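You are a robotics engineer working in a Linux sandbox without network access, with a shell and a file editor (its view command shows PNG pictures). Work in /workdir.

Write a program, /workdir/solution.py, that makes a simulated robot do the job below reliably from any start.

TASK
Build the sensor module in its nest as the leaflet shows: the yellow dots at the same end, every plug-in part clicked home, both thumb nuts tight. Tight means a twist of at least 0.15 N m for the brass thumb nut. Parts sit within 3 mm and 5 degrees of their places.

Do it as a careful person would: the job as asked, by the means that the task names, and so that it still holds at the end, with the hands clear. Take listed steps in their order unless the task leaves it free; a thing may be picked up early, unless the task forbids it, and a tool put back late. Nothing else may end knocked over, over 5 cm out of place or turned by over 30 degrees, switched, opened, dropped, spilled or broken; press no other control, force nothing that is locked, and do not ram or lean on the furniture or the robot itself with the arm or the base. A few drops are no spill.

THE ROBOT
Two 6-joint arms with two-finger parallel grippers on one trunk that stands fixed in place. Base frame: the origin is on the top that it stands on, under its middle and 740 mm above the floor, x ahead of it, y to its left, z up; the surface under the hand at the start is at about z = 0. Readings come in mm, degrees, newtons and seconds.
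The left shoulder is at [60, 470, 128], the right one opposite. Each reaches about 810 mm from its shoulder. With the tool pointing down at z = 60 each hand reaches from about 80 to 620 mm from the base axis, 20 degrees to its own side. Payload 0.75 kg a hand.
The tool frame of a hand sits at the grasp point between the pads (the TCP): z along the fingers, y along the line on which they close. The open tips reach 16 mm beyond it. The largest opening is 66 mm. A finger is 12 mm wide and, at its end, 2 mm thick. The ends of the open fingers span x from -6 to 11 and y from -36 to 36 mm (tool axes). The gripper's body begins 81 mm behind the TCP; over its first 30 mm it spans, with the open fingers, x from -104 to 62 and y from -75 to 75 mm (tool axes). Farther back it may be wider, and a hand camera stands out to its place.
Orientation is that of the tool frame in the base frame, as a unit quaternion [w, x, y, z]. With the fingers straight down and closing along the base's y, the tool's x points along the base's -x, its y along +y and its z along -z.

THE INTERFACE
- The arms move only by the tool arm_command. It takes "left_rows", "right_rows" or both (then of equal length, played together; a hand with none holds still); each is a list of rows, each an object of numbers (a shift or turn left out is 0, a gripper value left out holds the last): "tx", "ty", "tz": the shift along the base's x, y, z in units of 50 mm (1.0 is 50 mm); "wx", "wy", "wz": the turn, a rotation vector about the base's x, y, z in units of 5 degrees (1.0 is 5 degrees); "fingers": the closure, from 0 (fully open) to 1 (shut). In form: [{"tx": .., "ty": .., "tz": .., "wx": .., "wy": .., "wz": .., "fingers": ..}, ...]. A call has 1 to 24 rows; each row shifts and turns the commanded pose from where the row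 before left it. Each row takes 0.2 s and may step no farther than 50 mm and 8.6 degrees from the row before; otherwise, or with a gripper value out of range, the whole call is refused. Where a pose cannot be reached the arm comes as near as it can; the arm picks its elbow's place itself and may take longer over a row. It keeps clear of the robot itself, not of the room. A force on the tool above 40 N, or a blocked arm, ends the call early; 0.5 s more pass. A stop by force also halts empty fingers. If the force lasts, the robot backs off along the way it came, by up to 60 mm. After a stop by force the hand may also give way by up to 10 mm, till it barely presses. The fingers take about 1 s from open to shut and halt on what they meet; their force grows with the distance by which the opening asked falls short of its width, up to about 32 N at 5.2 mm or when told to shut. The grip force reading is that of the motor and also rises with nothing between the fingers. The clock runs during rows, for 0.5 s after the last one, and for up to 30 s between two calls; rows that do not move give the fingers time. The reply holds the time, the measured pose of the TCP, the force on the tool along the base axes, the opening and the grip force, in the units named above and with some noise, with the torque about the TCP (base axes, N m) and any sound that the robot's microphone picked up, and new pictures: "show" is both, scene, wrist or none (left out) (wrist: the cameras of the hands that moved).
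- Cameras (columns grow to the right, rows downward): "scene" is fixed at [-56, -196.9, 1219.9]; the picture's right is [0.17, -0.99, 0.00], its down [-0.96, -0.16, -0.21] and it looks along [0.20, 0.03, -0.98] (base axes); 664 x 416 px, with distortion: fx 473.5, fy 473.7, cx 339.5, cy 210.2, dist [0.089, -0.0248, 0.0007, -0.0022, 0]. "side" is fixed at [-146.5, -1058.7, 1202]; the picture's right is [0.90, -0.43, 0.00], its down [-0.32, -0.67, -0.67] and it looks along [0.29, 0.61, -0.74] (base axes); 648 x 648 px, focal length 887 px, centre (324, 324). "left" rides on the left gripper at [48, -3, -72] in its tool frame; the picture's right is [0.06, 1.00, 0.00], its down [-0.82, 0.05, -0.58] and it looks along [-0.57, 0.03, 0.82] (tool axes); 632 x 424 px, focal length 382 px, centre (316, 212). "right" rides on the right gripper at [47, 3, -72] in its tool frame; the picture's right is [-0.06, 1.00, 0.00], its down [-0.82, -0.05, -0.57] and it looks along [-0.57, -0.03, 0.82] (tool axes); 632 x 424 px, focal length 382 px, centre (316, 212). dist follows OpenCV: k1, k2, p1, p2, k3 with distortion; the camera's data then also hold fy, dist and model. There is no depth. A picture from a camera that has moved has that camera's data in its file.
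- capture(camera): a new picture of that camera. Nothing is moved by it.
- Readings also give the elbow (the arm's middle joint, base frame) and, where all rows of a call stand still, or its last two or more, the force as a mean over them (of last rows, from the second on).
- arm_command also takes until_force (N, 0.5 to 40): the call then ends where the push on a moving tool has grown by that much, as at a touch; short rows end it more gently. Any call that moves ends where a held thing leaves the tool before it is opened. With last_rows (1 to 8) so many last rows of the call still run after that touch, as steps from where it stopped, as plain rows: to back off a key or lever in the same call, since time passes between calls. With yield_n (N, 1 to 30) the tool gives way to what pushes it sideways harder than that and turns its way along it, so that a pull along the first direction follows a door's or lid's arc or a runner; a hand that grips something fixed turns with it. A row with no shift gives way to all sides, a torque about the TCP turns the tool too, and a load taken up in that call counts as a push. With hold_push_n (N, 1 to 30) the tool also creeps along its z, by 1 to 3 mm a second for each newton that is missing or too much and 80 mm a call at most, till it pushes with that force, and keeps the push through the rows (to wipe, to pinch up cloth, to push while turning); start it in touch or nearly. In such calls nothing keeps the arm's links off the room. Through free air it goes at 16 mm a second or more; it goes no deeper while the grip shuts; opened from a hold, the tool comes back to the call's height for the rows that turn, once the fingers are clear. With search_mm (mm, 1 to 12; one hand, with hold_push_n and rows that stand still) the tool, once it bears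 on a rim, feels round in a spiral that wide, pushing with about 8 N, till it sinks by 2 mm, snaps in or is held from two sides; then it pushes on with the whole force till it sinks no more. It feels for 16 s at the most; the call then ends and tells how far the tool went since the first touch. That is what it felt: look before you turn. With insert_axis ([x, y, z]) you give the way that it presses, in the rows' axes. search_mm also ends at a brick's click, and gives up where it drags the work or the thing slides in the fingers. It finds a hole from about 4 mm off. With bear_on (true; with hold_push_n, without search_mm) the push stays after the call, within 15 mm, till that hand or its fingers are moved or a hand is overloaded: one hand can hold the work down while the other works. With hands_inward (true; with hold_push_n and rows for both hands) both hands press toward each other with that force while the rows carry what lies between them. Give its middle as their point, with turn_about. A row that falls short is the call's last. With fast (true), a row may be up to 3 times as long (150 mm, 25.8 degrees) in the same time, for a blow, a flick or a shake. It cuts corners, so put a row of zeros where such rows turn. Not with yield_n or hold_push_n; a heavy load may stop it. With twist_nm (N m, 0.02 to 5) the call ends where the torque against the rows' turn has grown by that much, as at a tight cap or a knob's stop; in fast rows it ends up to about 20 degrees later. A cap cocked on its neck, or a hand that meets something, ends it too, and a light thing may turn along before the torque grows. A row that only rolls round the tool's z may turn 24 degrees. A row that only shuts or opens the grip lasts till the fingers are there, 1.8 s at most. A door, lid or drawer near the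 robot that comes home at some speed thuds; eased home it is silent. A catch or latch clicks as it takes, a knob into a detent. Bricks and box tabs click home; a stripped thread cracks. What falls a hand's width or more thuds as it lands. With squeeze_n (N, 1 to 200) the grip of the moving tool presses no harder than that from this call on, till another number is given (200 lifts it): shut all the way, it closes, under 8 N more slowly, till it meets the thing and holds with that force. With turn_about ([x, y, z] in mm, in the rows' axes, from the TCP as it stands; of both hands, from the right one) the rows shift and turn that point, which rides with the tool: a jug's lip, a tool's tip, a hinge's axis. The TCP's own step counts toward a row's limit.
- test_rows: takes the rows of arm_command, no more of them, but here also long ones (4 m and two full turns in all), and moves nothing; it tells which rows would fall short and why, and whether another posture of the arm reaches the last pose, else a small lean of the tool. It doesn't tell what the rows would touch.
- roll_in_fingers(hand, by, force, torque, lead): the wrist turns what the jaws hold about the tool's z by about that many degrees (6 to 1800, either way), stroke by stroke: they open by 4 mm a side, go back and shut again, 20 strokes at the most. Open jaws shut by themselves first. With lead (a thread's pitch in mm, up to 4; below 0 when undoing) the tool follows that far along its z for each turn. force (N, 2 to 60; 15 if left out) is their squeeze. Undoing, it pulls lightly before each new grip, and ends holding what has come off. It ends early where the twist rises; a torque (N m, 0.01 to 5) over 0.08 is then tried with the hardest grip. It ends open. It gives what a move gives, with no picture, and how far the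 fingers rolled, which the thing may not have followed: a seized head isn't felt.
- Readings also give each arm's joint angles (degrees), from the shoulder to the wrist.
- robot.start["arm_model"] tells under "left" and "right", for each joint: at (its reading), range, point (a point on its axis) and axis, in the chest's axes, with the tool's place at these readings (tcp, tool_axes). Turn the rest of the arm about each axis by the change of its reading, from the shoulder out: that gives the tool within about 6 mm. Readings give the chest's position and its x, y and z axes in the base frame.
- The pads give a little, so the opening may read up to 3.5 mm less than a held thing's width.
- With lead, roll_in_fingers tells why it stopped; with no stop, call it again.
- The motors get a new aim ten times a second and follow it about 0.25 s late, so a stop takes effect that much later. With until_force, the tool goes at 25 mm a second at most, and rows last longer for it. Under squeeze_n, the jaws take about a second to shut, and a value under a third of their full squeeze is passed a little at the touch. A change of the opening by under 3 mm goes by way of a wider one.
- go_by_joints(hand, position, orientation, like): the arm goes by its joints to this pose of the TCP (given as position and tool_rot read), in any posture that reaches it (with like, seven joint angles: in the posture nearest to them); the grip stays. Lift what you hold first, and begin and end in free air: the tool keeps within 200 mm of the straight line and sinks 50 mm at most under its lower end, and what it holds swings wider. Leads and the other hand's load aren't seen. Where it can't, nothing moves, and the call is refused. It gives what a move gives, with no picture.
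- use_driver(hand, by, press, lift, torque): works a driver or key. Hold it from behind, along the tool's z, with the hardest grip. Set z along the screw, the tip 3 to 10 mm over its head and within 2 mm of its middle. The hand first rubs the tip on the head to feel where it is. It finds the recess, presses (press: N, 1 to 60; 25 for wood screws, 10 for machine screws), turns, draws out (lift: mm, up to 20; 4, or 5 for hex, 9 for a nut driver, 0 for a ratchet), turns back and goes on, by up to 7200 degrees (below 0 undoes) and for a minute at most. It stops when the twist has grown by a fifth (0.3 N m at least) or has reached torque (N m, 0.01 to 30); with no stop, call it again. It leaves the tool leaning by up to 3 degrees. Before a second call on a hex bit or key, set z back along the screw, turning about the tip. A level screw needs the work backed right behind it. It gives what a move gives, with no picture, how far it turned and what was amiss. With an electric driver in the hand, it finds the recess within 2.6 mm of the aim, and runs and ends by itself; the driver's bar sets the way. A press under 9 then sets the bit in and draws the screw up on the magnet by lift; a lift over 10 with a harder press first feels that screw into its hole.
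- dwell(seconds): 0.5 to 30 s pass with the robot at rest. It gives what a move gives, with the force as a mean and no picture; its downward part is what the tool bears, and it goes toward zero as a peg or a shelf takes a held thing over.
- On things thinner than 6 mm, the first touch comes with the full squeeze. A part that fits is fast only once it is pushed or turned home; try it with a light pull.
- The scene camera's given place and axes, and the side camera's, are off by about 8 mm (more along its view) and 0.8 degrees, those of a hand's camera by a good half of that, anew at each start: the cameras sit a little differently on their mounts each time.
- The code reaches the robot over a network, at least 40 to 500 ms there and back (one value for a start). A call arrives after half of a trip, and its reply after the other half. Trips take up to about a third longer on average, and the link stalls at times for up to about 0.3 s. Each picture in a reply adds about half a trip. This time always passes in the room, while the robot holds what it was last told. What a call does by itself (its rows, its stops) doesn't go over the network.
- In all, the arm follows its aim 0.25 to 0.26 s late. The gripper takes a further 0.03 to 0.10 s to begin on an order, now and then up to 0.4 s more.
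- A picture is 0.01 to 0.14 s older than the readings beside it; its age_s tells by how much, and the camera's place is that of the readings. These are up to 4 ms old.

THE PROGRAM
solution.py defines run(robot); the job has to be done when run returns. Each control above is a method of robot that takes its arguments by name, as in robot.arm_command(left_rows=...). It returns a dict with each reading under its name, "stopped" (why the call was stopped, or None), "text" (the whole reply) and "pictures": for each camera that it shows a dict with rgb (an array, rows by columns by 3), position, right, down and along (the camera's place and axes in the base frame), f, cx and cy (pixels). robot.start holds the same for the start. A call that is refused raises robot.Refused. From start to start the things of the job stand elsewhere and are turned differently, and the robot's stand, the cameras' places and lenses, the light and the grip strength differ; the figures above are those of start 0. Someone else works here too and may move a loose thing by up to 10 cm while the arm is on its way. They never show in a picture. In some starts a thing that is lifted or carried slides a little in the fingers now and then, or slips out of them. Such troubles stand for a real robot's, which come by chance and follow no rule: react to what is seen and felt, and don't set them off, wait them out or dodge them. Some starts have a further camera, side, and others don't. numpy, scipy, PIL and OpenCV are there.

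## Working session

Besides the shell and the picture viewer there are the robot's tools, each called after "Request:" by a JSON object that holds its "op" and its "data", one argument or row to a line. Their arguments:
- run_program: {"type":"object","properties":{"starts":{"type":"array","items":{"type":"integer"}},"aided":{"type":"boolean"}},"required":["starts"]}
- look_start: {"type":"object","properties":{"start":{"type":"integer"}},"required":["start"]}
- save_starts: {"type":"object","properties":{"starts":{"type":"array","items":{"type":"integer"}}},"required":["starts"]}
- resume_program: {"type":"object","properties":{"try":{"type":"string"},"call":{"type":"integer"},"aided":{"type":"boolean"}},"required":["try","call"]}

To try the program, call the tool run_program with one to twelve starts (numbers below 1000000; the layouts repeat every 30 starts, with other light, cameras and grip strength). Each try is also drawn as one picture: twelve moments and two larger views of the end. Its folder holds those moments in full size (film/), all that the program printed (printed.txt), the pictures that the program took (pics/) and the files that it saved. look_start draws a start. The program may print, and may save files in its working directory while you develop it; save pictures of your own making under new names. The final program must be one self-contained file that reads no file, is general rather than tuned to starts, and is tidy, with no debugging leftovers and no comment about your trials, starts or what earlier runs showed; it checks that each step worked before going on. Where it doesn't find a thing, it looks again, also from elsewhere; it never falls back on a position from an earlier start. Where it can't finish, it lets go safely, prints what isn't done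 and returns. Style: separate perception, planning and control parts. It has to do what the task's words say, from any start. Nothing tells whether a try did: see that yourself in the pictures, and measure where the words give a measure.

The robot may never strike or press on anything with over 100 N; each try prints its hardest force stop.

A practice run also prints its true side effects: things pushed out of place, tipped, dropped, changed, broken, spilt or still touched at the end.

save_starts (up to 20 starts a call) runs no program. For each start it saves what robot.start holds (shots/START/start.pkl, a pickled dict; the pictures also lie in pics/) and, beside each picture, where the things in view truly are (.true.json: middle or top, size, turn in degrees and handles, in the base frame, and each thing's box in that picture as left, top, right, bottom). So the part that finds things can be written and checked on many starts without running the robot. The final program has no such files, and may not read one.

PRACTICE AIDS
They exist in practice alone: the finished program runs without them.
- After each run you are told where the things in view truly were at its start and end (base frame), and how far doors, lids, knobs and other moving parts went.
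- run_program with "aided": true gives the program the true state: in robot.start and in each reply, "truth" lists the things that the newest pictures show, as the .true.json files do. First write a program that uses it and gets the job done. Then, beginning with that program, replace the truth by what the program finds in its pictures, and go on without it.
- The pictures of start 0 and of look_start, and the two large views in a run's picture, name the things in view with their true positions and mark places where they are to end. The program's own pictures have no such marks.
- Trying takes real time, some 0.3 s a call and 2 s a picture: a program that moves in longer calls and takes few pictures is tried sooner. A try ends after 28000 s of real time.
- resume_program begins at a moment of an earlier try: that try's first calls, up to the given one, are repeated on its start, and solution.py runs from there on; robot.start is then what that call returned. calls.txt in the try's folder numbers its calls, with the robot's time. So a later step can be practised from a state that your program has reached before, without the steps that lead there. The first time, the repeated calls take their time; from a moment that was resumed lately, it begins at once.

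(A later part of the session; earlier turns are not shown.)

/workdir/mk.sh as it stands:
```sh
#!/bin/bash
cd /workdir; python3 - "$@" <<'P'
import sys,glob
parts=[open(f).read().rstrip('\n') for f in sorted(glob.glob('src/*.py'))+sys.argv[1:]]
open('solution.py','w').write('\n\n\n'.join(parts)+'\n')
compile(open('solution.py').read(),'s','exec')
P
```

```bash
cd /workdir && wc -l src/* dev/* && cat mk.sh
```

```text
     99 src/a_geometry.py
    122 src/b1_solid.py
    123 src/b2_models.py
    213 src/c1_fit.py
     91 src/c2_hand.py
    113 src/c3_layout.py
     38 src/c4_calibration.py
    135 src/c5_parts.py
     62 src/c6_bench.py
     80 src/d1_kinematics.py
    131 src/d2_clearance.py
    208 src/d3_grasps.py
    125 src/e1_arm.py
    169 src/f1_look.py
    107 src/f2_handle.py
      0 dev/__pycache__
      8 dev/an1.py
     18 dev/an2.py
      5 dev/board.pkl
     41 dev/bundle.py
    479 dev/cal.pkl
     38 dev/ctl0.py
      8 dev/data.py
     35 dev/exp_a.py
     38 dev/exp_cal.py
     30 dev/exp_ctl.py
     42 dev/exp_data.py
     20 dev/exp_noise.py
     13 dev/exp_survey.py
     29 dev/exp_sweep.py
     34 dev/harness.py
     47 dev/kin0.py
     22 dev/large.pkl
      9 dev/lg.py
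     17 dev/lib.py
     10 dev/nest.pkl
     13 dev/rect.py
     22 dev/spy.py
     20 dev/sw.pkl
     21 dev/sw.py
      7 dev/t1.py
     16 dev/t10.py
     39 dev/t11.py
     36 dev/t12.py
     22 dev/t13.py
     15 dev/t14.py
      6 dev/t15.py
     15 dev/t16.py
      9 dev/t17.py
     12 dev/t18.py
     10 dev/t19.py
     57 dev/t2.py
     19 dev/t20.py
      6 dev/t3.py
     22 dev/t4.py
     22 dev/t5.py
     11 dev/t6.py
      4 dev/t7.py
     41 dev/t8.py
     35 dev/t9.py
     24 dev/tray.pkl
   3263 totalwc: dev/__pycache__: Is a directory
```

```bash
cd /workdir && cat src/a_geometry.py src/b1_solid.py src/b2_models.py
```

```text
import functools
import itertools
from dataclasses import dataclass, field, replace

import cv2
import numpy as np
from scipy import ndimage
from scipy.optimize import least_squares
from scipy.spatial.transform import Rotation


class Setback(Exception):
    """A step didn't work; it may be tried again."""


# =============================================================================
# Geometry: poses are 4 x 4 matrices, lengths are in mm, angles in degrees
# =============================================================================

X, Y, Z = np.eye(3)


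def turn(vector):
    """The rotation matrix of a rotation vector."""
    return cv2.Rodrigues(np.radians(np.asarray(vector, float)))[0]


def turn_vector(matrix):
    return Rotation.from_matrix(matrix).as_rotvec(degrees=True)


def pose(position=(0, 0, 0), rotation=None):
    result = np.eye(4)
    result[:3, 3] = position
    if rotation is not None:
        result[:3, :3] = rotation
    return result


def flat_pose(x, y, z, yaw):
    return pose((x, y, z), turn(Z * yaw))


def twist_pose(twist):
    """The pose for a shift (first three numbers) and a rotation vector (last three)."""
    return pose(twist[:3], turn(twist[3:]))


def inverse(frame):
    return pose(-frame[:3, :3].T @ frame[:3, 3], frame[:3, :3].T)


def apply(frame, points):
    return np.asarray(points, float) @ frame[:3, :3].T + frame[:3, 3]


def shifted(frame, shift):
    return pose(shift) @ frame


def difference(target, frame):
    """Shift and rotation vector, in the outer axes, that lead from frame to target."""
    return np.r_[target[:3, 3] - frame[:3, 3], turn_vector(target[:3, :3] @ frame[:3, :3].T)]


def stepped(frame, step):
    """The frame after a shift and a turn about its own origin, both in the outer axes."""
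    return pose(frame[:3, 3] + step[:3], turn(step[3:]) @ frame[:3, :3])


def norm(vector):
    return float(np.linalg.norm(vector))


def unit(vectors):
    vectors = np.asarray(vectors, float)
    return vectors / np.maximum(np.linalg.norm(vectors, axis=-1, keepdims=True), 1e-9)


def angle_between(a, b):
    return float(np.degrees(np.arccos(np.clip(unit(a) @ unit(b), -1, 1))))


def swing(a, b):
    """The least rotation that takes the direction a to the direction b."""
    return turn(unit(np.cross(a, b)) * angle_between(a, b))


def heading(vector):
    return float(np.degrees(np.arctan2(vector[1], vector[0])))


def wrapped(angle, period=360.0):
    return (angle + period / 2) % period - period / 2


def tool_down(yaw=0.0, pitch=0.0, roll=0.0):
    """A tool orientation: pointing down, then tipped ahead (pitch) and aside (roll), then turned."""
    return turn(Z * yaw) @ turn(Y * -pitch) @ turn(X * roll) @ np.diag([-1.0, 1.0, -1.0])
# =============================================================================
# Shapes: things are unions of boxes and upright cylinders
# =============================================================================

BENCH = (95, 128, 160)
CUBE = np.array(list(itertools.product((-1, 1), repeat=3)), float)
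DRUM = np.array([[np.cos(a), np.sin(a), z] for a in np.radians(np.arange(0, 360, 22.5)) for z in (-1, 1)])


@dataclass
class Piece:
    centre: tuple
    half: tuple
    colour: tuple
    round: bool = False
    gloss: bool = False
    traced: bool = True


def box(length, width, bottom, top, colour, x=0.0, y=0.0, **flags):
    return Piece((x, y, (bottom + top) / 2), (length / 2, width / 2, (top - bottom) / 2), colour, **flags)


def cylinder(diameter, bottom, top, colour, x=0.0, y=0.0, **flags):
    return box(diameter, diameter, bottom, top, colour, x, y, round=True, **flags)


def moved(pieces, shift):
    return [Piece(tuple(np.add(p.centre, shift)), p.half, p.colour, p.round, p.gloss, p.traced) for p in pieces]


class Solid:
    def __init__(self, pieces):
        self.pieces = pieces
        self.centre = np.array([p.centre for p in pieces], float)
        self.half = np.array([p.half for p in pieces], float)
        self.colour = np.array([p.colour for p in pieces], float)
        self.round = np.array([p.round for p in pieces])
        self.gloss = np.array([p.gloss for p in pieces])
        self.low, self.high = (self.centre - self.half).min(0), (self.centre + self.half).max(0)
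        self.middle = (self.low + self.high) / 2
        self.hulls = [centre + half * (DRUM if piece.round else CUBE)
                      for piece, centre, half in zip(pieces, self.centre, self.half)]
        self.corners = np.concatenate(self.hulls)

    def cast(self, eye, rays):
        """Depth, piece number and surface normal where rays from the eye enter the solid."""
        rays = np.where(np.abs(rays) < 1e-9, 1e-9, rays).astype(np.float32)
        start = (eye - self.centre).astype(np.float32)
        middle = -start / rays[:, None]
        span = self.half.astype(np.float32) / np.abs(rays[:, None])
        enter, leave = middle - span, middle + span
        if self.round.any():
            flat = start[self.round, :2].astype(float)
            square = (rays[:, :2].astype(float) ** 2).sum(1, keepdims=True)
            closest = -(rays[:, :2] @ flat.T) / square
            chord = closest ** 2 - ((flat ** 2).sum(1) - self.half[self.round, 0] ** 2) / square
            chord = np.where(chord > 0, np.sqrt(np.abs(chord)), -1.0)
            enter[:, self.round, :2] = (closest - chord)[..., None]
            leave[:, self.round, :2] = (closest + chord)[..., None]
        depth = enter.max(2)
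        depth[(depth > leave.min(2)) | (depth < 0)] = np.inf
        piece = depth.argmin(1)
        rows = np.arange(len(rays))
        depth = depth[rows, piece]
        face = enter[rows, piece].argmax(1)
        normal = -np.eye(3)[face] * np.sign(rays)
        mantle = self.round[piece] & (face < 2) & np.isfinite(depth)
        normal[mantle] = unit((start[piece[mantle]] + depth[mantle, None] * rays[mantle]) * [1, 1, 0])
        return depth, piece, normal

    def edges(self, eye, spacing):
        """Points, directions and piece numbers along the edges, `spacing` radians apart for the eye."""
        points, tangents, numbers = [], [], []
        for number, piece in enumerate(self.pieces):
            if not piece.traced:
                continue
            centre, half = self.centre[number], self.half[number]
            gap = spacing * max(norm(np.maximum(np.abs(eye - centre) - half, 0)), 40.0)
            for where, way in (cylinder_edges if piece.round else box_edges)(eye - centre, half, gap):
                points.append(centre + where)
                tangents.append(np.broadcast_to(way, where.shape))
                numbers.append(np.full(len(where), number))
        return np.concatenate(points), np.concatenate(tangents), np.concatenate(numbers)

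    def distance(self, points):
        """How far points lie outside the solid (below zero inside)."""
        offset = np.abs(np.asarray(points)[:, None] - self.centre)
        offset[:, self.round, 0] = np.hypot(offset[:, self.round, 0], offset[:, self.round, 1])
        offset -= self.half
        offset[:, self.round, 1] = -1e3
        return (np.linalg.norm(offset.clip(0), axis=2) + offset.max(2).clip(max=0)).min(1)


def spaced(half, gap):
    count = int(2 * half / gap + 0.3)
    return (np.arange(count) - (count - 1) / 2) * (2 * half / (count + 0.5))


def box_edges(eye, half, gap):
    facing = np.where(np.abs(eye) > half, np.sign(eye), 0)
    for axis in range(3):
        a, b = (axis + 1) % 3, (axis + 2) % 3
        steps = spaced(half[axis], gap)
        for side_a, side_b in itertools.product((-1, 1), repeat=2):
            thin_twin = any(half[k] < 0.3 and side != facing[k] for k, side in ((a, side_a), (b, side_b)))
            if (facing[a] == side_a or facing[b] == side_b) and not thin_twin:
                where = np.zeros((len(steps), 3))
                where[:, axis], where[:, a], where[:, b] = steps, side_a * half[a], side_b * half[b]
                yield where, np.eye(3)[axis]


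def cylinder_edges(eye, half, gap):
    angles = np.linspace(0, 2 * np.pi, max(6, int(2 * np.pi * half[0] / gap)), endpoint=False)
    ring = np.stack([np.cos(angles), np.sin(angles), 0 * angles], 1)
    for end in ((-1, 1) if half[2] > 0.3 else (np.sign(eye[2]),)):
        yield half[0] * ring + end * half[2] * Z, np.cross(Z, ring)
    distance = np.hypot(eye[0], eye[1])
    if distance > half[0]:
        for side in (-1, 1):
            angle = np.arctan2(eye[1], eye[0]) + side * np.arccos(half[0] / distance)
            yield half[0] * np.array([np.cos(angle), np.sin(angle), 0]) + spaced(half[2], gap)[:, None] * Z, Z
# =============================================================================
# Shapes: the things of the job. The module's x runs from the yellow dot to the far end
# =============================================================================

PLATE_TOP = 6.0
HOUSING_TOP = PLATE_TOP + 22.0
POST_TOP, STUD_TOP = HOUSING_TOP + 21.5, HOUSING_TOP + 19.6
POSTS = [(x, y) for x in (-83.0, 83.0) for y in (-15.0, 15.0)]
STUDS = (-132.5, 132.5)
SPACER_HEIGHT, PCB, SOCKET_TOP, NOSE = 14.0, 1.6, 8.6, 6.0
EAR = 3.0
TRAY_TOP, HOLDER_TOP = 8.0, 15.0

BLACK, SLATE, STEEL, WHITE = (40, 40, 42), (64, 64, 66), (170, 170, 172), (212, 212, 207)
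HOUSING_GREY, DOT, GREEN, BRASS = (140, 152, 152), (220, 182, 36), (60, 160, 90), (170, 135, 40)
CARD_COLOURS = {"red card": (185, 50, 45), "blue card": (45, 85, 190), "yellow card": (218, 178, 36)}

# kind, place along the board, outer size and colour
SOCKETS = [("plug", -66.5, 13.8, 29.5, (40, 130, 65)), ("fuse", -47.5, 8.4, 24.7, (50, 50, 52)),
           ("fuse", -28.5, 8.4, 24.7, (50, 50, 52)), ("relay", -9.5, 15.0, 29.0, (195, 195, 190)),
           ("red card", 9.5, 8.9, 28.8, (180, 45, 42)), ("blue card", 28.5, 8.9, 28.8, (45, 85, 185)),
           ("yellow card", 47.5, 8.9, 28.8, (210, 170, 30)), ("plug", 66.5, 13.8, 29.5, (40, 130, 65))]
# place on the tray and outer size
HOLDERS = [(0, 0, 28.8, 8.9), (0, 50, 24.7, 8.4), (0, 100, 28.8, 8.9), (0, 150, 29.5, 14.0),
           (60, 0, 24.7, 8.4), (60, 50, 29.5, 14.5), (60, 100, 29.5, 14.5), (60, 150, 28.8, 8.9)]


def nest_shape():
    top = HOUSING_TOP
    pieces = [box(350, 99.5, 0, PLATE_TOP, (200, 200, 203), gloss=True),
              box(194.4, 56.6, PLATE_TOP, top, HOUSING_GREY), box(296, 41.2, PLATE_TOP, top - 0.01, HOUSING_GREY),
              box(194.4, 56.5, top, top + 0.05, (55, 55, 55)), box(189, 51.1, top, top + 0.1, HOUSING_GREY),
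              cylinder(14.7, top, top + 0.05, DOT, -111.1)]
    pieces += [cylinder(3.9, top, POST_TOP, (75, 85, 90), x, y) for x, y in POSTS]
    pieces += [cylinder(5.8, top, STUD_TOP, (70, 75, 80), x, gloss=True, traced=False) for x in STUDS]
    pieces += [box(17, 17, top - 19, top - 3, STEEL, x, -37.5, gloss=True, traced=False) for x in (46, 77)]
    for end in (-1, 1):
        pieces.append(box(11, 29.4, PLATE_TOP, PLATE_TOP + 10, BLACK, end * 154.3))
        for side in (-1, 1):
            pieces += [box(34.4, 11.7, PLATE_TOP, PLATE_TOP + 10, BLACK, end * 122.6, side * 27.8),
                       cylinder(7.5, PLATE_TOP, PLATE_TOP + 3, BLACK, end * 165.1, side * 40)]
    return Solid(pieces)


def board_shape():
    pieces = [box(180, 45.8, 0, PCB, (40, 90, 52), gloss=True), cylinder(12.4, PCB, PCB + 0.05, DOT, -82.3)]
    pieces += [cylinder(5.2, PCB, PCB + 0.05, (90, 110, 130), x, y) for x, y in POSTS]
    return Solid(pieces + [box(length, width, PCB, SOCKET_TOP, colour, x) for _, x, length, width, colour in SOCKETS])


def cover_shape():
    pieces = [box(194.4, 57.2, 0, 55, (115, 130, 132), gloss=True), box(296.5, 40.3, 0, EAR, (108, 128, 142), gloss=True)]
    for end, x in zip((-1, 1), STUDS):
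        pieces += [cylinder(7.5, EAR, EAR + 0.05, BENCH, x), box(23.5, 16.5, 55, 55.05, WHITE, end * 82)]
    return Solid(pieces)


def tray_shape():
    pieces = [box(209, 218.6, 0, TRAY_TOP, SLATE, 74.7, 75.3)]
    pieces += [cylinder(3.5, TRAY_TOP, 16, BLACK, 112, y) for y in (0, 50, 100, 150)]
    return Solid(pieces + [box(length, width, TRAY_TOP, HOLDER_TOP, SLATE, x, y) for x, y, length, width in HOLDERS])


def card_shape(colour):
    return Solid([box(6.7, 27.7, 25, 31, colour), box(3, 27.7, NOSE + 1, 25, colour),
                  box(3, 23, 0, NOSE + 1, colour, traced=False), box(6, 22, 11, 22, BLACK, traced=False)])


def plug_shape():
    pieces = [box(13, 28, NOSE, 23, GREEN), box(7.2, 23.4, 0, NOSE, GREEN)]
    for y in (-9.6, -3.2, 3.2, 9.6):
        pieces += [cylinder(4.4, 23, 23.05, STEEL, 0, y, gloss=True), box(13.1, 4, 10, 15, (45, 50, 48), 0, y)]
    return Solid(pieces)


def leaflet_shape():
    return Solid([box(15, 420, 0, 26 * step + 26, WHITE, 15 * step + 7.5) for step in range(10)]
                 + [box(40, 420, 0, 260, WHITE, 170)])


def bored(pieces, diameter, height, colour):
    return Solid(pieces + [cylinder(diameter, z - 0.05, z + 0.05, colour) for z in (0, height)])


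SHAPES = {
    "nest": nest_shape(), "board": board_shape(), "cover": cover_shape(), "tray": tray_shape(), "plug": plug_shape(),
    "relay": Solid([box(13.9, 28, 9, 31, WHITE), box(13.9, 28, NOSE, 9, BLACK), box(8, 22.6, 0, NOSE, BLACK)]),
    "fuse": Solid([box(8.4, 26, NOSE, 25, (205, 115, 35))]
                  + [box(2, 6.2, 0, NOSE, STEEL, 0, y, gloss=True) for y in (-6, 6)]),
    "nut": bored([cylinder(23.8, 6, 15.8, BRASS, gloss=True), cylinder(13.6, 0, 6, BRASS, gloss=True)], 6.6, 15.8, (30, 20, 10)),
    "spacer": bored([cylinder(12, 0, SPACER_HEIGHT, WHITE)], 4.5, SPACER_HEIGHT, (50, 55, 60)),
    "leaflet": leaflet_shape(),
    "mast": Solid([cylinder(132, 0, 12, STEEL), cylinder(84, 0, 70, SLATE), cylinder(44, 0, 1200, SLATE)]),
    "arm base": Solid([cylinder(222, 0, 6, BLACK), cylinder(136, 0, 160, BLACK), box(130, 100, 0, 65, BLACK, -130)]),
    **{kind: card_shape(colour) for kind, colour in CARD_COLOURS.items()},
}


@dataclass(eq=False)
class Thing:
    kind: str
    frame: np.ndarray
    doubt: float = 0.0
    seen_from: float = np.inf
    light: float = 1.0

    @property
    def solid(self):
        return SHAPES[self.kind]

    @property
    def middle(self):
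        return apply(self.frame, self.solid.middle)

    @property
    def corners(self):
        return apply(self.frame, self.solid.corners)

    def at(self, frame):
        return replace(self, frame=frame)

    def distance(self, points):
        return self.solid.distance(apply(inverse(self.frame), np.reshape(points, (-1, 3))))
```

```bash
cd /workdir && cat src/c1_fit.py src/c2_hand.py
```

```text
# =============================================================================
# Perception: fitting a solid's outline to the edges in a picture
# =============================================================================

class View:
    """A pinhole picture with the camera's pose; `hidden` marks what the fingers cover."""

    def __init__(self, rgb, frame, focal, centre):
        self.rgb, self.frame, self.focal = rgb, frame, focal
        self.centre = np.asarray(centre, float) - 0.5
        self.smooth = cv2.GaussianBlur(rgb.astype(np.float32), (0, 0), 0.7)
        self.hidden = np.zeros(rgb.shape[:2], bool)

    @property
    def eye(self):
        return self.frame[:3, 3]

    def depth(self, points):
        return (np.asarray(points, float) - self.eye) @ self.frame[:3, 2]

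    def project(self, points):
        local = (np.asarray(points, float) - self.eye) @ self.frame[:3, :3]
        return local[..., :2] / np.maximum(local[..., 2:], 1.0) * self.focal + self.centre

    def rays(self, pixels):
        """The directions of sight, scaled to unit depth."""
        flat = (np.asarray(pixels, float) - self.centre) / self.focal
        return np.concatenate([flat, np.ones_like(flat[..., :1])], -1) @ self.frame[:3, :3].T

    def at_height(self, pixels, height):
        rays = self.rays(pixels)
        return self.eye + rays * ((height - self.eye[2]) / np.minimum(rays[..., 2:], -1e-3))

    def sees(self, pixels, border=3):
        rows, columns = self.hidden.shape
        u, v = np.moveaxis(np.round(pixels).astype(int), -1, 0)
        inside = (u >= border) & (u < columns - border) & (v >= border) & (v < rows - border)
        return inside & ~self.hidden[v.clip(0, rows - 1), u.clip(0, columns - 1)]

    def colours(self, pixels):
        maps = np.asarray(pixels, np.float32).reshape(-1, pixels.shape[-2], 2)
        values = cv2.remap(self.smooth, maps, None, cv2.INTER_LINEAR, borderMode=cv2.BORDER_REPLICATE)
        return values.reshape(*pixels.shape[:-1], 3)


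def cast(things, eye, rays):
    """Depth, shaded colour, gloss and thing number of what each ray meets first."""
    depth = np.full(len(rays), np.inf)
    colour = np.tile(np.array(BENCH, float), (len(rays), 1))
    gloss = np.zeros(len(rays), bool)
    owner = np.full(len(rays), -1)
    for number, thing in enumerate(things):
        solid, frame = thing.solid, thing.frame
        hit, piece, normal = solid.cast(apply(inverse(frame), eye), rays @ frame[:3, :3])
        nearer = hit < depth
        shade = thing.light * (0.6 + 0.4 * (normal[nearer] @ frame[2, :3]).clip(0, 1))
        depth[nearer], owner[nearer] = hit[nearer], number
        colour[nearer] = solid.colour[piece[nearer]] * shade[:, None]
        gloss[nearer] = solid.gloss[piece[nearer]]
    return depth, colour, gloss, owner


def contrast(after, before):
    """A colour step as brightness and (weighted) hue terms that don't depend on the lighting."""
    step = np.log((after + 20) / (before + 20))
    brightness = step.mean(-1, keepdims=True)
    return np.concatenate([brightness, 2.5 * (step - brightness)], -1)


@dataclass
class Outline:
    """Points on a thing's visible edges, with the colour step expected across each."""
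    points: np.ndarray
    pixels: np.ndarray
    normals: np.ndarray
    steps: np.ndarray
    gloss: np.ndarray
    pieces: np.ndarray


def image_normals(view, points, tangents):
    along = unit(view.project(points + 0.1 * tangents) - view.project(points))
    return along[:, ::-1] * [1, -1]


def outline(view, thing, others=(), spacing=5.0):
    """The edges of a thing that should show in the view, with the other things around it."""
    frame = thing.frame
    points, tangents, pieces = thing.solid.edges(apply(inverse(frame), view.eye), spacing / view.focal)
    world = apply(frame, points)
    pixels = view.project(world)
    keep = view.sees(pixels) & (view.depth(world) > 20)
    points, pieces, world, pixels = points[keep], pieces[keep], world[keep], pixels[keep]
    normals = image_normals(view, world, tangents[keep] @ frame[:3, :3].T)
    probes = np.concatenate([pixels, pixels + 1.5 * normals, pixels - 1.5 * normals])
    depth, colour, gloss, _ = cast([thing, *others], view.eye, view.rays(probes))
    colour, gloss = colour.reshape(3, -1, 3), gloss.reshape(3, -1)
    steps = contrast(colour[1], colour[2])
    gloss = gloss[1] | gloss[2]
    steps[gloss, 0] *= 0.3
    keep = (depth[:len(pixels)] > view.depth(world) - 0.3) & (np.linalg.norm(steps, axis=1) > 0.2)
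    return Outline(points[keep], pixels[keep], normals[keep], steps[keep], gloss[keep], pieces[keep])


def edge_candidates(view, line, reach, count=4):
    """For each outline point, the offsets of the best matching edges across it and their quality."""
    offsets = np.arange(-reach - 3, reach + 4)
    tangents = line.normals[:, None, ::-1] * [-1, 1]
    across = line.pixels[:, None] + offsets[:, None] * line.normals[:, None]
    profile = sum(view.colours(across + aside * tangents) for aside in (-1.5, 0, 1.5)) / 3
    trust = np.ones_like(line.steps)
    trust[line.gloss, 0] = 0.3
    size = np.linalg.norm(line.steps, axis=1, keepdims=True)
    way = line.steps / size
    channel = way[:, :1] * trust[:, :1] / 3 + 2.5 * way[:, 1:]
    signal = np.einsum("nsc,nc->ns", profile, channel / (profile.mean(1) + 20))
    slope = signal[:, 2:] - signal[:, :-2]
    before, at, after = slope[:, 1:-3], slope[:, 2:-2], slope[:, 3:-1]
    steps = contrast(profile[:, 5:-1], profile[:, 1:-5]) * trust[:, None]
    matched = np.einsum("nsc,nc->ns", steps, way).clip(0)
    quality = (matched / (0.6 * size)).clip(0, 1) * (matched / (np.linalg.norm(steps, axis=2) + 0.03)) ** 2
    quality *= (at >= before) & (at > after) & view.sees(across[:, 3:-3])
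    quality *= np.sqrt((at / (at.max(1, keepdims=True) + 1e-6)).clip(0, 1) * 0.8 + 0.2)
    place = offsets[3:-3] + (0.5 * (before - after) / np.minimum(before - 2 * at + after, -1e-6)).clip(-1, 1)
    best = np.argsort(-quality, axis=1)[:, :count]
    return np.take_along_axis(place, best, 1), np.take_along_axis(quality, best, 1)


@dataclass
class Fit:
    """A fitted pose, the share of its outline that the picture confirms, and how well it is known."""
    frame: np.ndarray
    support: float = 0.0
    count: int = 0
    information: np.ndarray = field(default_factory=lambda: np.zeros((6, 6)))


def align(view, trace, frame, spread, pivot, reaches):
    """Moves a pose until the outline that `trace` gives for it lies on the picture's edges.

    `spread` tells how far the pose may be off, as shifts and turns in the frame `pivot`.
    """
    twist, prior = np.zeros(6), np.diag(1 / np.square(np.asarray(spread, float)))
    local = inverse(pivot) @ frame
    fit = Fit(frame)
    for reach in reaches:
        line = trace(pivot @ twist_pose(twist) @ local, max(4.0, reach / 2))
        if len(line.points) < 8:
            return Fit(frame)
        places, quality = edge_candidates(view, line, reach)
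        points = apply(local, line.points)

        def offsets(at):
            return ((view.project(apply(pivot @ twist_pose(at), points)) - line.pixels) * line.normals).sum(1)

        jacobian = np.stack([offsets(twist + 0.01 * axis) - offsets(twist) for axis in np.eye(6)], 1) / 0.01
        for width in np.geomspace(reach / 1.5, max(0.8, reach / 6), 7):
            misses = places - offsets(twist)[:, None]
            weights = quality ** 2 * np.exp(-0.5 * (misses / width) ** 2)
            weights /= weights.sum(1, keepdims=True) + 0.15
            weights /= 4 * max(width, 1.0) ** 2
            information = jacobian.T * weights.sum(1) @ jacobian
            twist = twist + np.linalg.solve(information + prior, jacobian.T @ (weights * misses).sum(1) - prior @ twist)
        near = np.exp(-0.5 * ((places - offsets(twist)[:, None]) / 1.3) ** 2)
        fit = Fit(pivot @ twist_pose(twist) @ local, float((quality * near).max(1).mean()), len(points), information)
    return fit


def overlapping(view, thing, others, margin=15):
    """Those of the other things that show near a thing in the picture."""
    def bounds(of):
        pixels = view.project(of.corners)
        return pixels.min(0), pixels.max(0)

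    low, high = bounds(thing)
    return [other for other, (begin, end) in ((other, bounds(other)) for other in others if other is not thing)
            if (begin < high + margin).all() and (end > low - margin).all()]


def fit_thing(view, thing, spread, others=(), pivot=None, reaches=(12, 6, 4)):
    others = overlapping(view, thing, others)
    return align(view, lambda at, spacing: outline(view, thing.at(at), others, spacing), thing.frame,
                 spread, pose(thing.middle) if pivot is None else pivot, reaches)


def search(view, line, reach, turns=(0,)):
    """The swing about the eye that brings an outline, up to `reach` pixels off, onto the picture."""
    if len(line.points) < 8:
        return np.eye(4)
    shrink = 3
    span = reach // shrink + 1
    small = cv2.resize(view.smooth, None, fx=1 / shrink, fy=1 / shrink, interpolation=cv2.INTER_AREA)
    small = contrast(cv2.GaussianBlur(small, (0, 0), 0.8), 0.0)
    slopes = 3 * np.concatenate(np.gradient(small, axis=(1, 0)), 2)
    slopes[cv2.resize(view.hidden.astype(np.uint8), slopes.shape[1::-1]) > 0] = 0
    pad = 2 * span + 20
    slopes = np.pad(slopes, ((pad, pad), (pad, pad), (0, 0)))
    chosen = slice(None, None, len(line.points) // 250 + 1)
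    steps = line.steps[chosen] / (line.steps[chosen] ** 2).sum(1, keepdims=True)
    middle = line.pixels.mean(0)
    best = -1.0, np.zeros(2), 0.0
    for angle in turns:
        spin = turn(Z * angle)[:2, :2]
        cells = np.round(((line.pixels[chosen] - middle) @ spin.T + middle - 1) / shrink).astype(int) + pad
        score = np.zeros((2 * span + 1, 2 * span + 1), np.float32)
        for (u, v), normal, step in zip(cells, line.normals[chosen] @ spin.T, steps):
            window = slopes[v - span:v + span + 1, u - span:u + span + 1]
            if window.shape[:2] == score.shape:
                score += (window @ np.outer(normal, step).ravel().astype(np.float32)).clip(0, 0.7)
        if score.max() > best[0]:
            best = score.max(), (np.array(np.unravel_index(score.argmax(), score.shape))[::-1] - span) * shrink, angle
    was, now = unit(view.rays(middle)), unit(view.rays(middle + best[1]))
    return pose(view.eye, swing(was, now) @ turn(was * best[2])) @ pose(-view.eye)
# =============================================================================
# Perception: the fingers in the hand camera's picture
# =============================================================================

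OPEN, TIP = 66.0, 16.0
TIP_SPAN = (-1.05, 8.75)
PAD_X = sum(TIP_SPAN) / 2


def finger_corners(width, side, back):
    """The corners of a finger's cross section, `back` mm behind its tip, in the tool frame."""
    far, near = TIP_SPAN[0] - 0.366 * back, TIP_SPAN[1] + 0.2 * back
    inner, outer = width / 2 - 0.12 + 0.102 * back, width / 2 + 2.02 + 0.437 * back
    return np.array([[x, side * y, TIP - back] for x in (far, near) for y in (inner, outer)])


def finger_outline(view, frame, width):
    points, tangents = [], []
    for side in (1, -1):
        tip, base = finger_corners(width, side, 0), finger_corners(width, side, 50)
        for begin, end, shares in ((base[0], tip[0], np.linspace(0, 0.97, 36)),
                                   (tip[0], tip[2], np.linspace(0.15, 0.85, 10)),
                                   (tip[3], base[3], np.linspace(0.03, 0.7, 30))):
            points.append(begin + shares[:, None] * (end - begin))
            tangents.append(np.tile(side * unit(end - begin), (len(shares), 1)))
    points, tangents = np.concatenate(points), np.concatenate(tangents)
    pixels = view.project(apply(frame, points))
    normals = image_normals(view, apply(frame, points), tangents @ frame[:3, :3].T)
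    keep = view.sees(pixels, 6)
    steps = np.tile(contrast(np.array(BENCH, float), np.array([30.0, 32, 36])) * [1, 0.3, 0.3, 0.3], (keep.sum(), 1))
    return Outline(points[keep], pixels[keep], normals[keep], steps, np.zeros(keep.sum(), bool), None)


def fit_mount(view, width, doubt=1.0):
    """The camera's true pose in the tool frame, from the fingers' outline in a view given in that frame."""
    spread = doubt * np.array([4, 3, 4, 0.3, 0.3, 0.3])
    fit = align(view, lambda at, _: finger_outline(view, at, width), np.eye(4), spread,
                pose(view.eye), (40, 20, 8, 4) if doubt >= 1 else (8, 4))
    fit.frame = inverse(fit.frame) @ view.frame
    return fit


def hide_fingers(view, tool, width, margin=3):
    mask = np.zeros(view.hidden.shape, np.uint8)
    for side in (1, -1):
        near, far = finger_corners(width, side, 0), finger_corners(width, side, 66)
        knuckle = [[x, side * (width / 2 + y), z] for x in (20, 33.5) for y in (5, 34) for z in (-36, -52)]
        for corners in (np.vstack([near, far]), np.vstack([knuckle, far])):
            pixels = view.project(apply(tool, corners)).clip(-5000, 5000)
            cv2.fillConvexPoly(mask, cv2.convexHull(np.round(pixels).astype(np.int32)), 1)
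    view.hidden = cv2.dilate(mask, np.ones((2 * margin + 1, 2 * margin + 1), np.uint8)) > 0


def camera_frame(picture):
    axes = np.array([picture["right"], picture["down"], picture["along"]]).T
    return pose(picture["position"], Rotation.from_matrix(axes).as_matrix())


class Shot:
    """A hand camera's picture with the readings that go with it."""

    def __init__(self, arm, picture, reading, width):
        self.arm, self.picture, self.reading, self.width = arm, picture, reading, width

    @property
    def tool(self):
        return self.arm.kinematics.forward(self.reading + self.arm.offsets)

    def view_from(self, frame):
        picture, gain = self.picture, self.arm.gain
        clipped = ((picture["rgb"].astype(np.float32) - 236) / 14).clip(0, 1)
        glare = clipped * clipped[..., :1] * (235 - 255 * gain).clip(0)
        return View(picture["rgb"] * gain + glare, frame, picture["f"], (picture["cx"], picture["cy"]))

    def view(self):
        """The picture as seen from where the camera is now believed to have been."""
        view = self.view_from(self.tool @ self.arm.mount)
        hide_fingers(view, self.tool, self.width)
        return view


def calibrate_camera(arm, shots):
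    """Sets an arm's white balance from the bench's blue and its camera's mount from the fingers."""
    pixels = np.concatenate([shot.picture["rgb"][::6, ::6].reshape(-1, 3) for shot in shots]).astype(float)
    red, green, blue = pixels.T + 1
    bench = (blue > 1.3 * red) & (green > 1.1 * red) & (blue > 1.05 * green) & (blue > 70)
    if bench.sum() > 500:
        arm.gain = (BENCH / np.median(pixels[bench], axis=0)).astype(np.float32)
    fits = sorted((fit_mount(shot.view_from(arm.given_mount), shot.width) for shot in shots), key=lambda fit: -fit.support)
    steps = [difference(fit.frame, arm.given_mount) for fit in fits[:5] if fit.support > 0.75 * fits[0].support]
    arm.mount = stepped(arm.given_mount, np.median(steps, axis=0))
```

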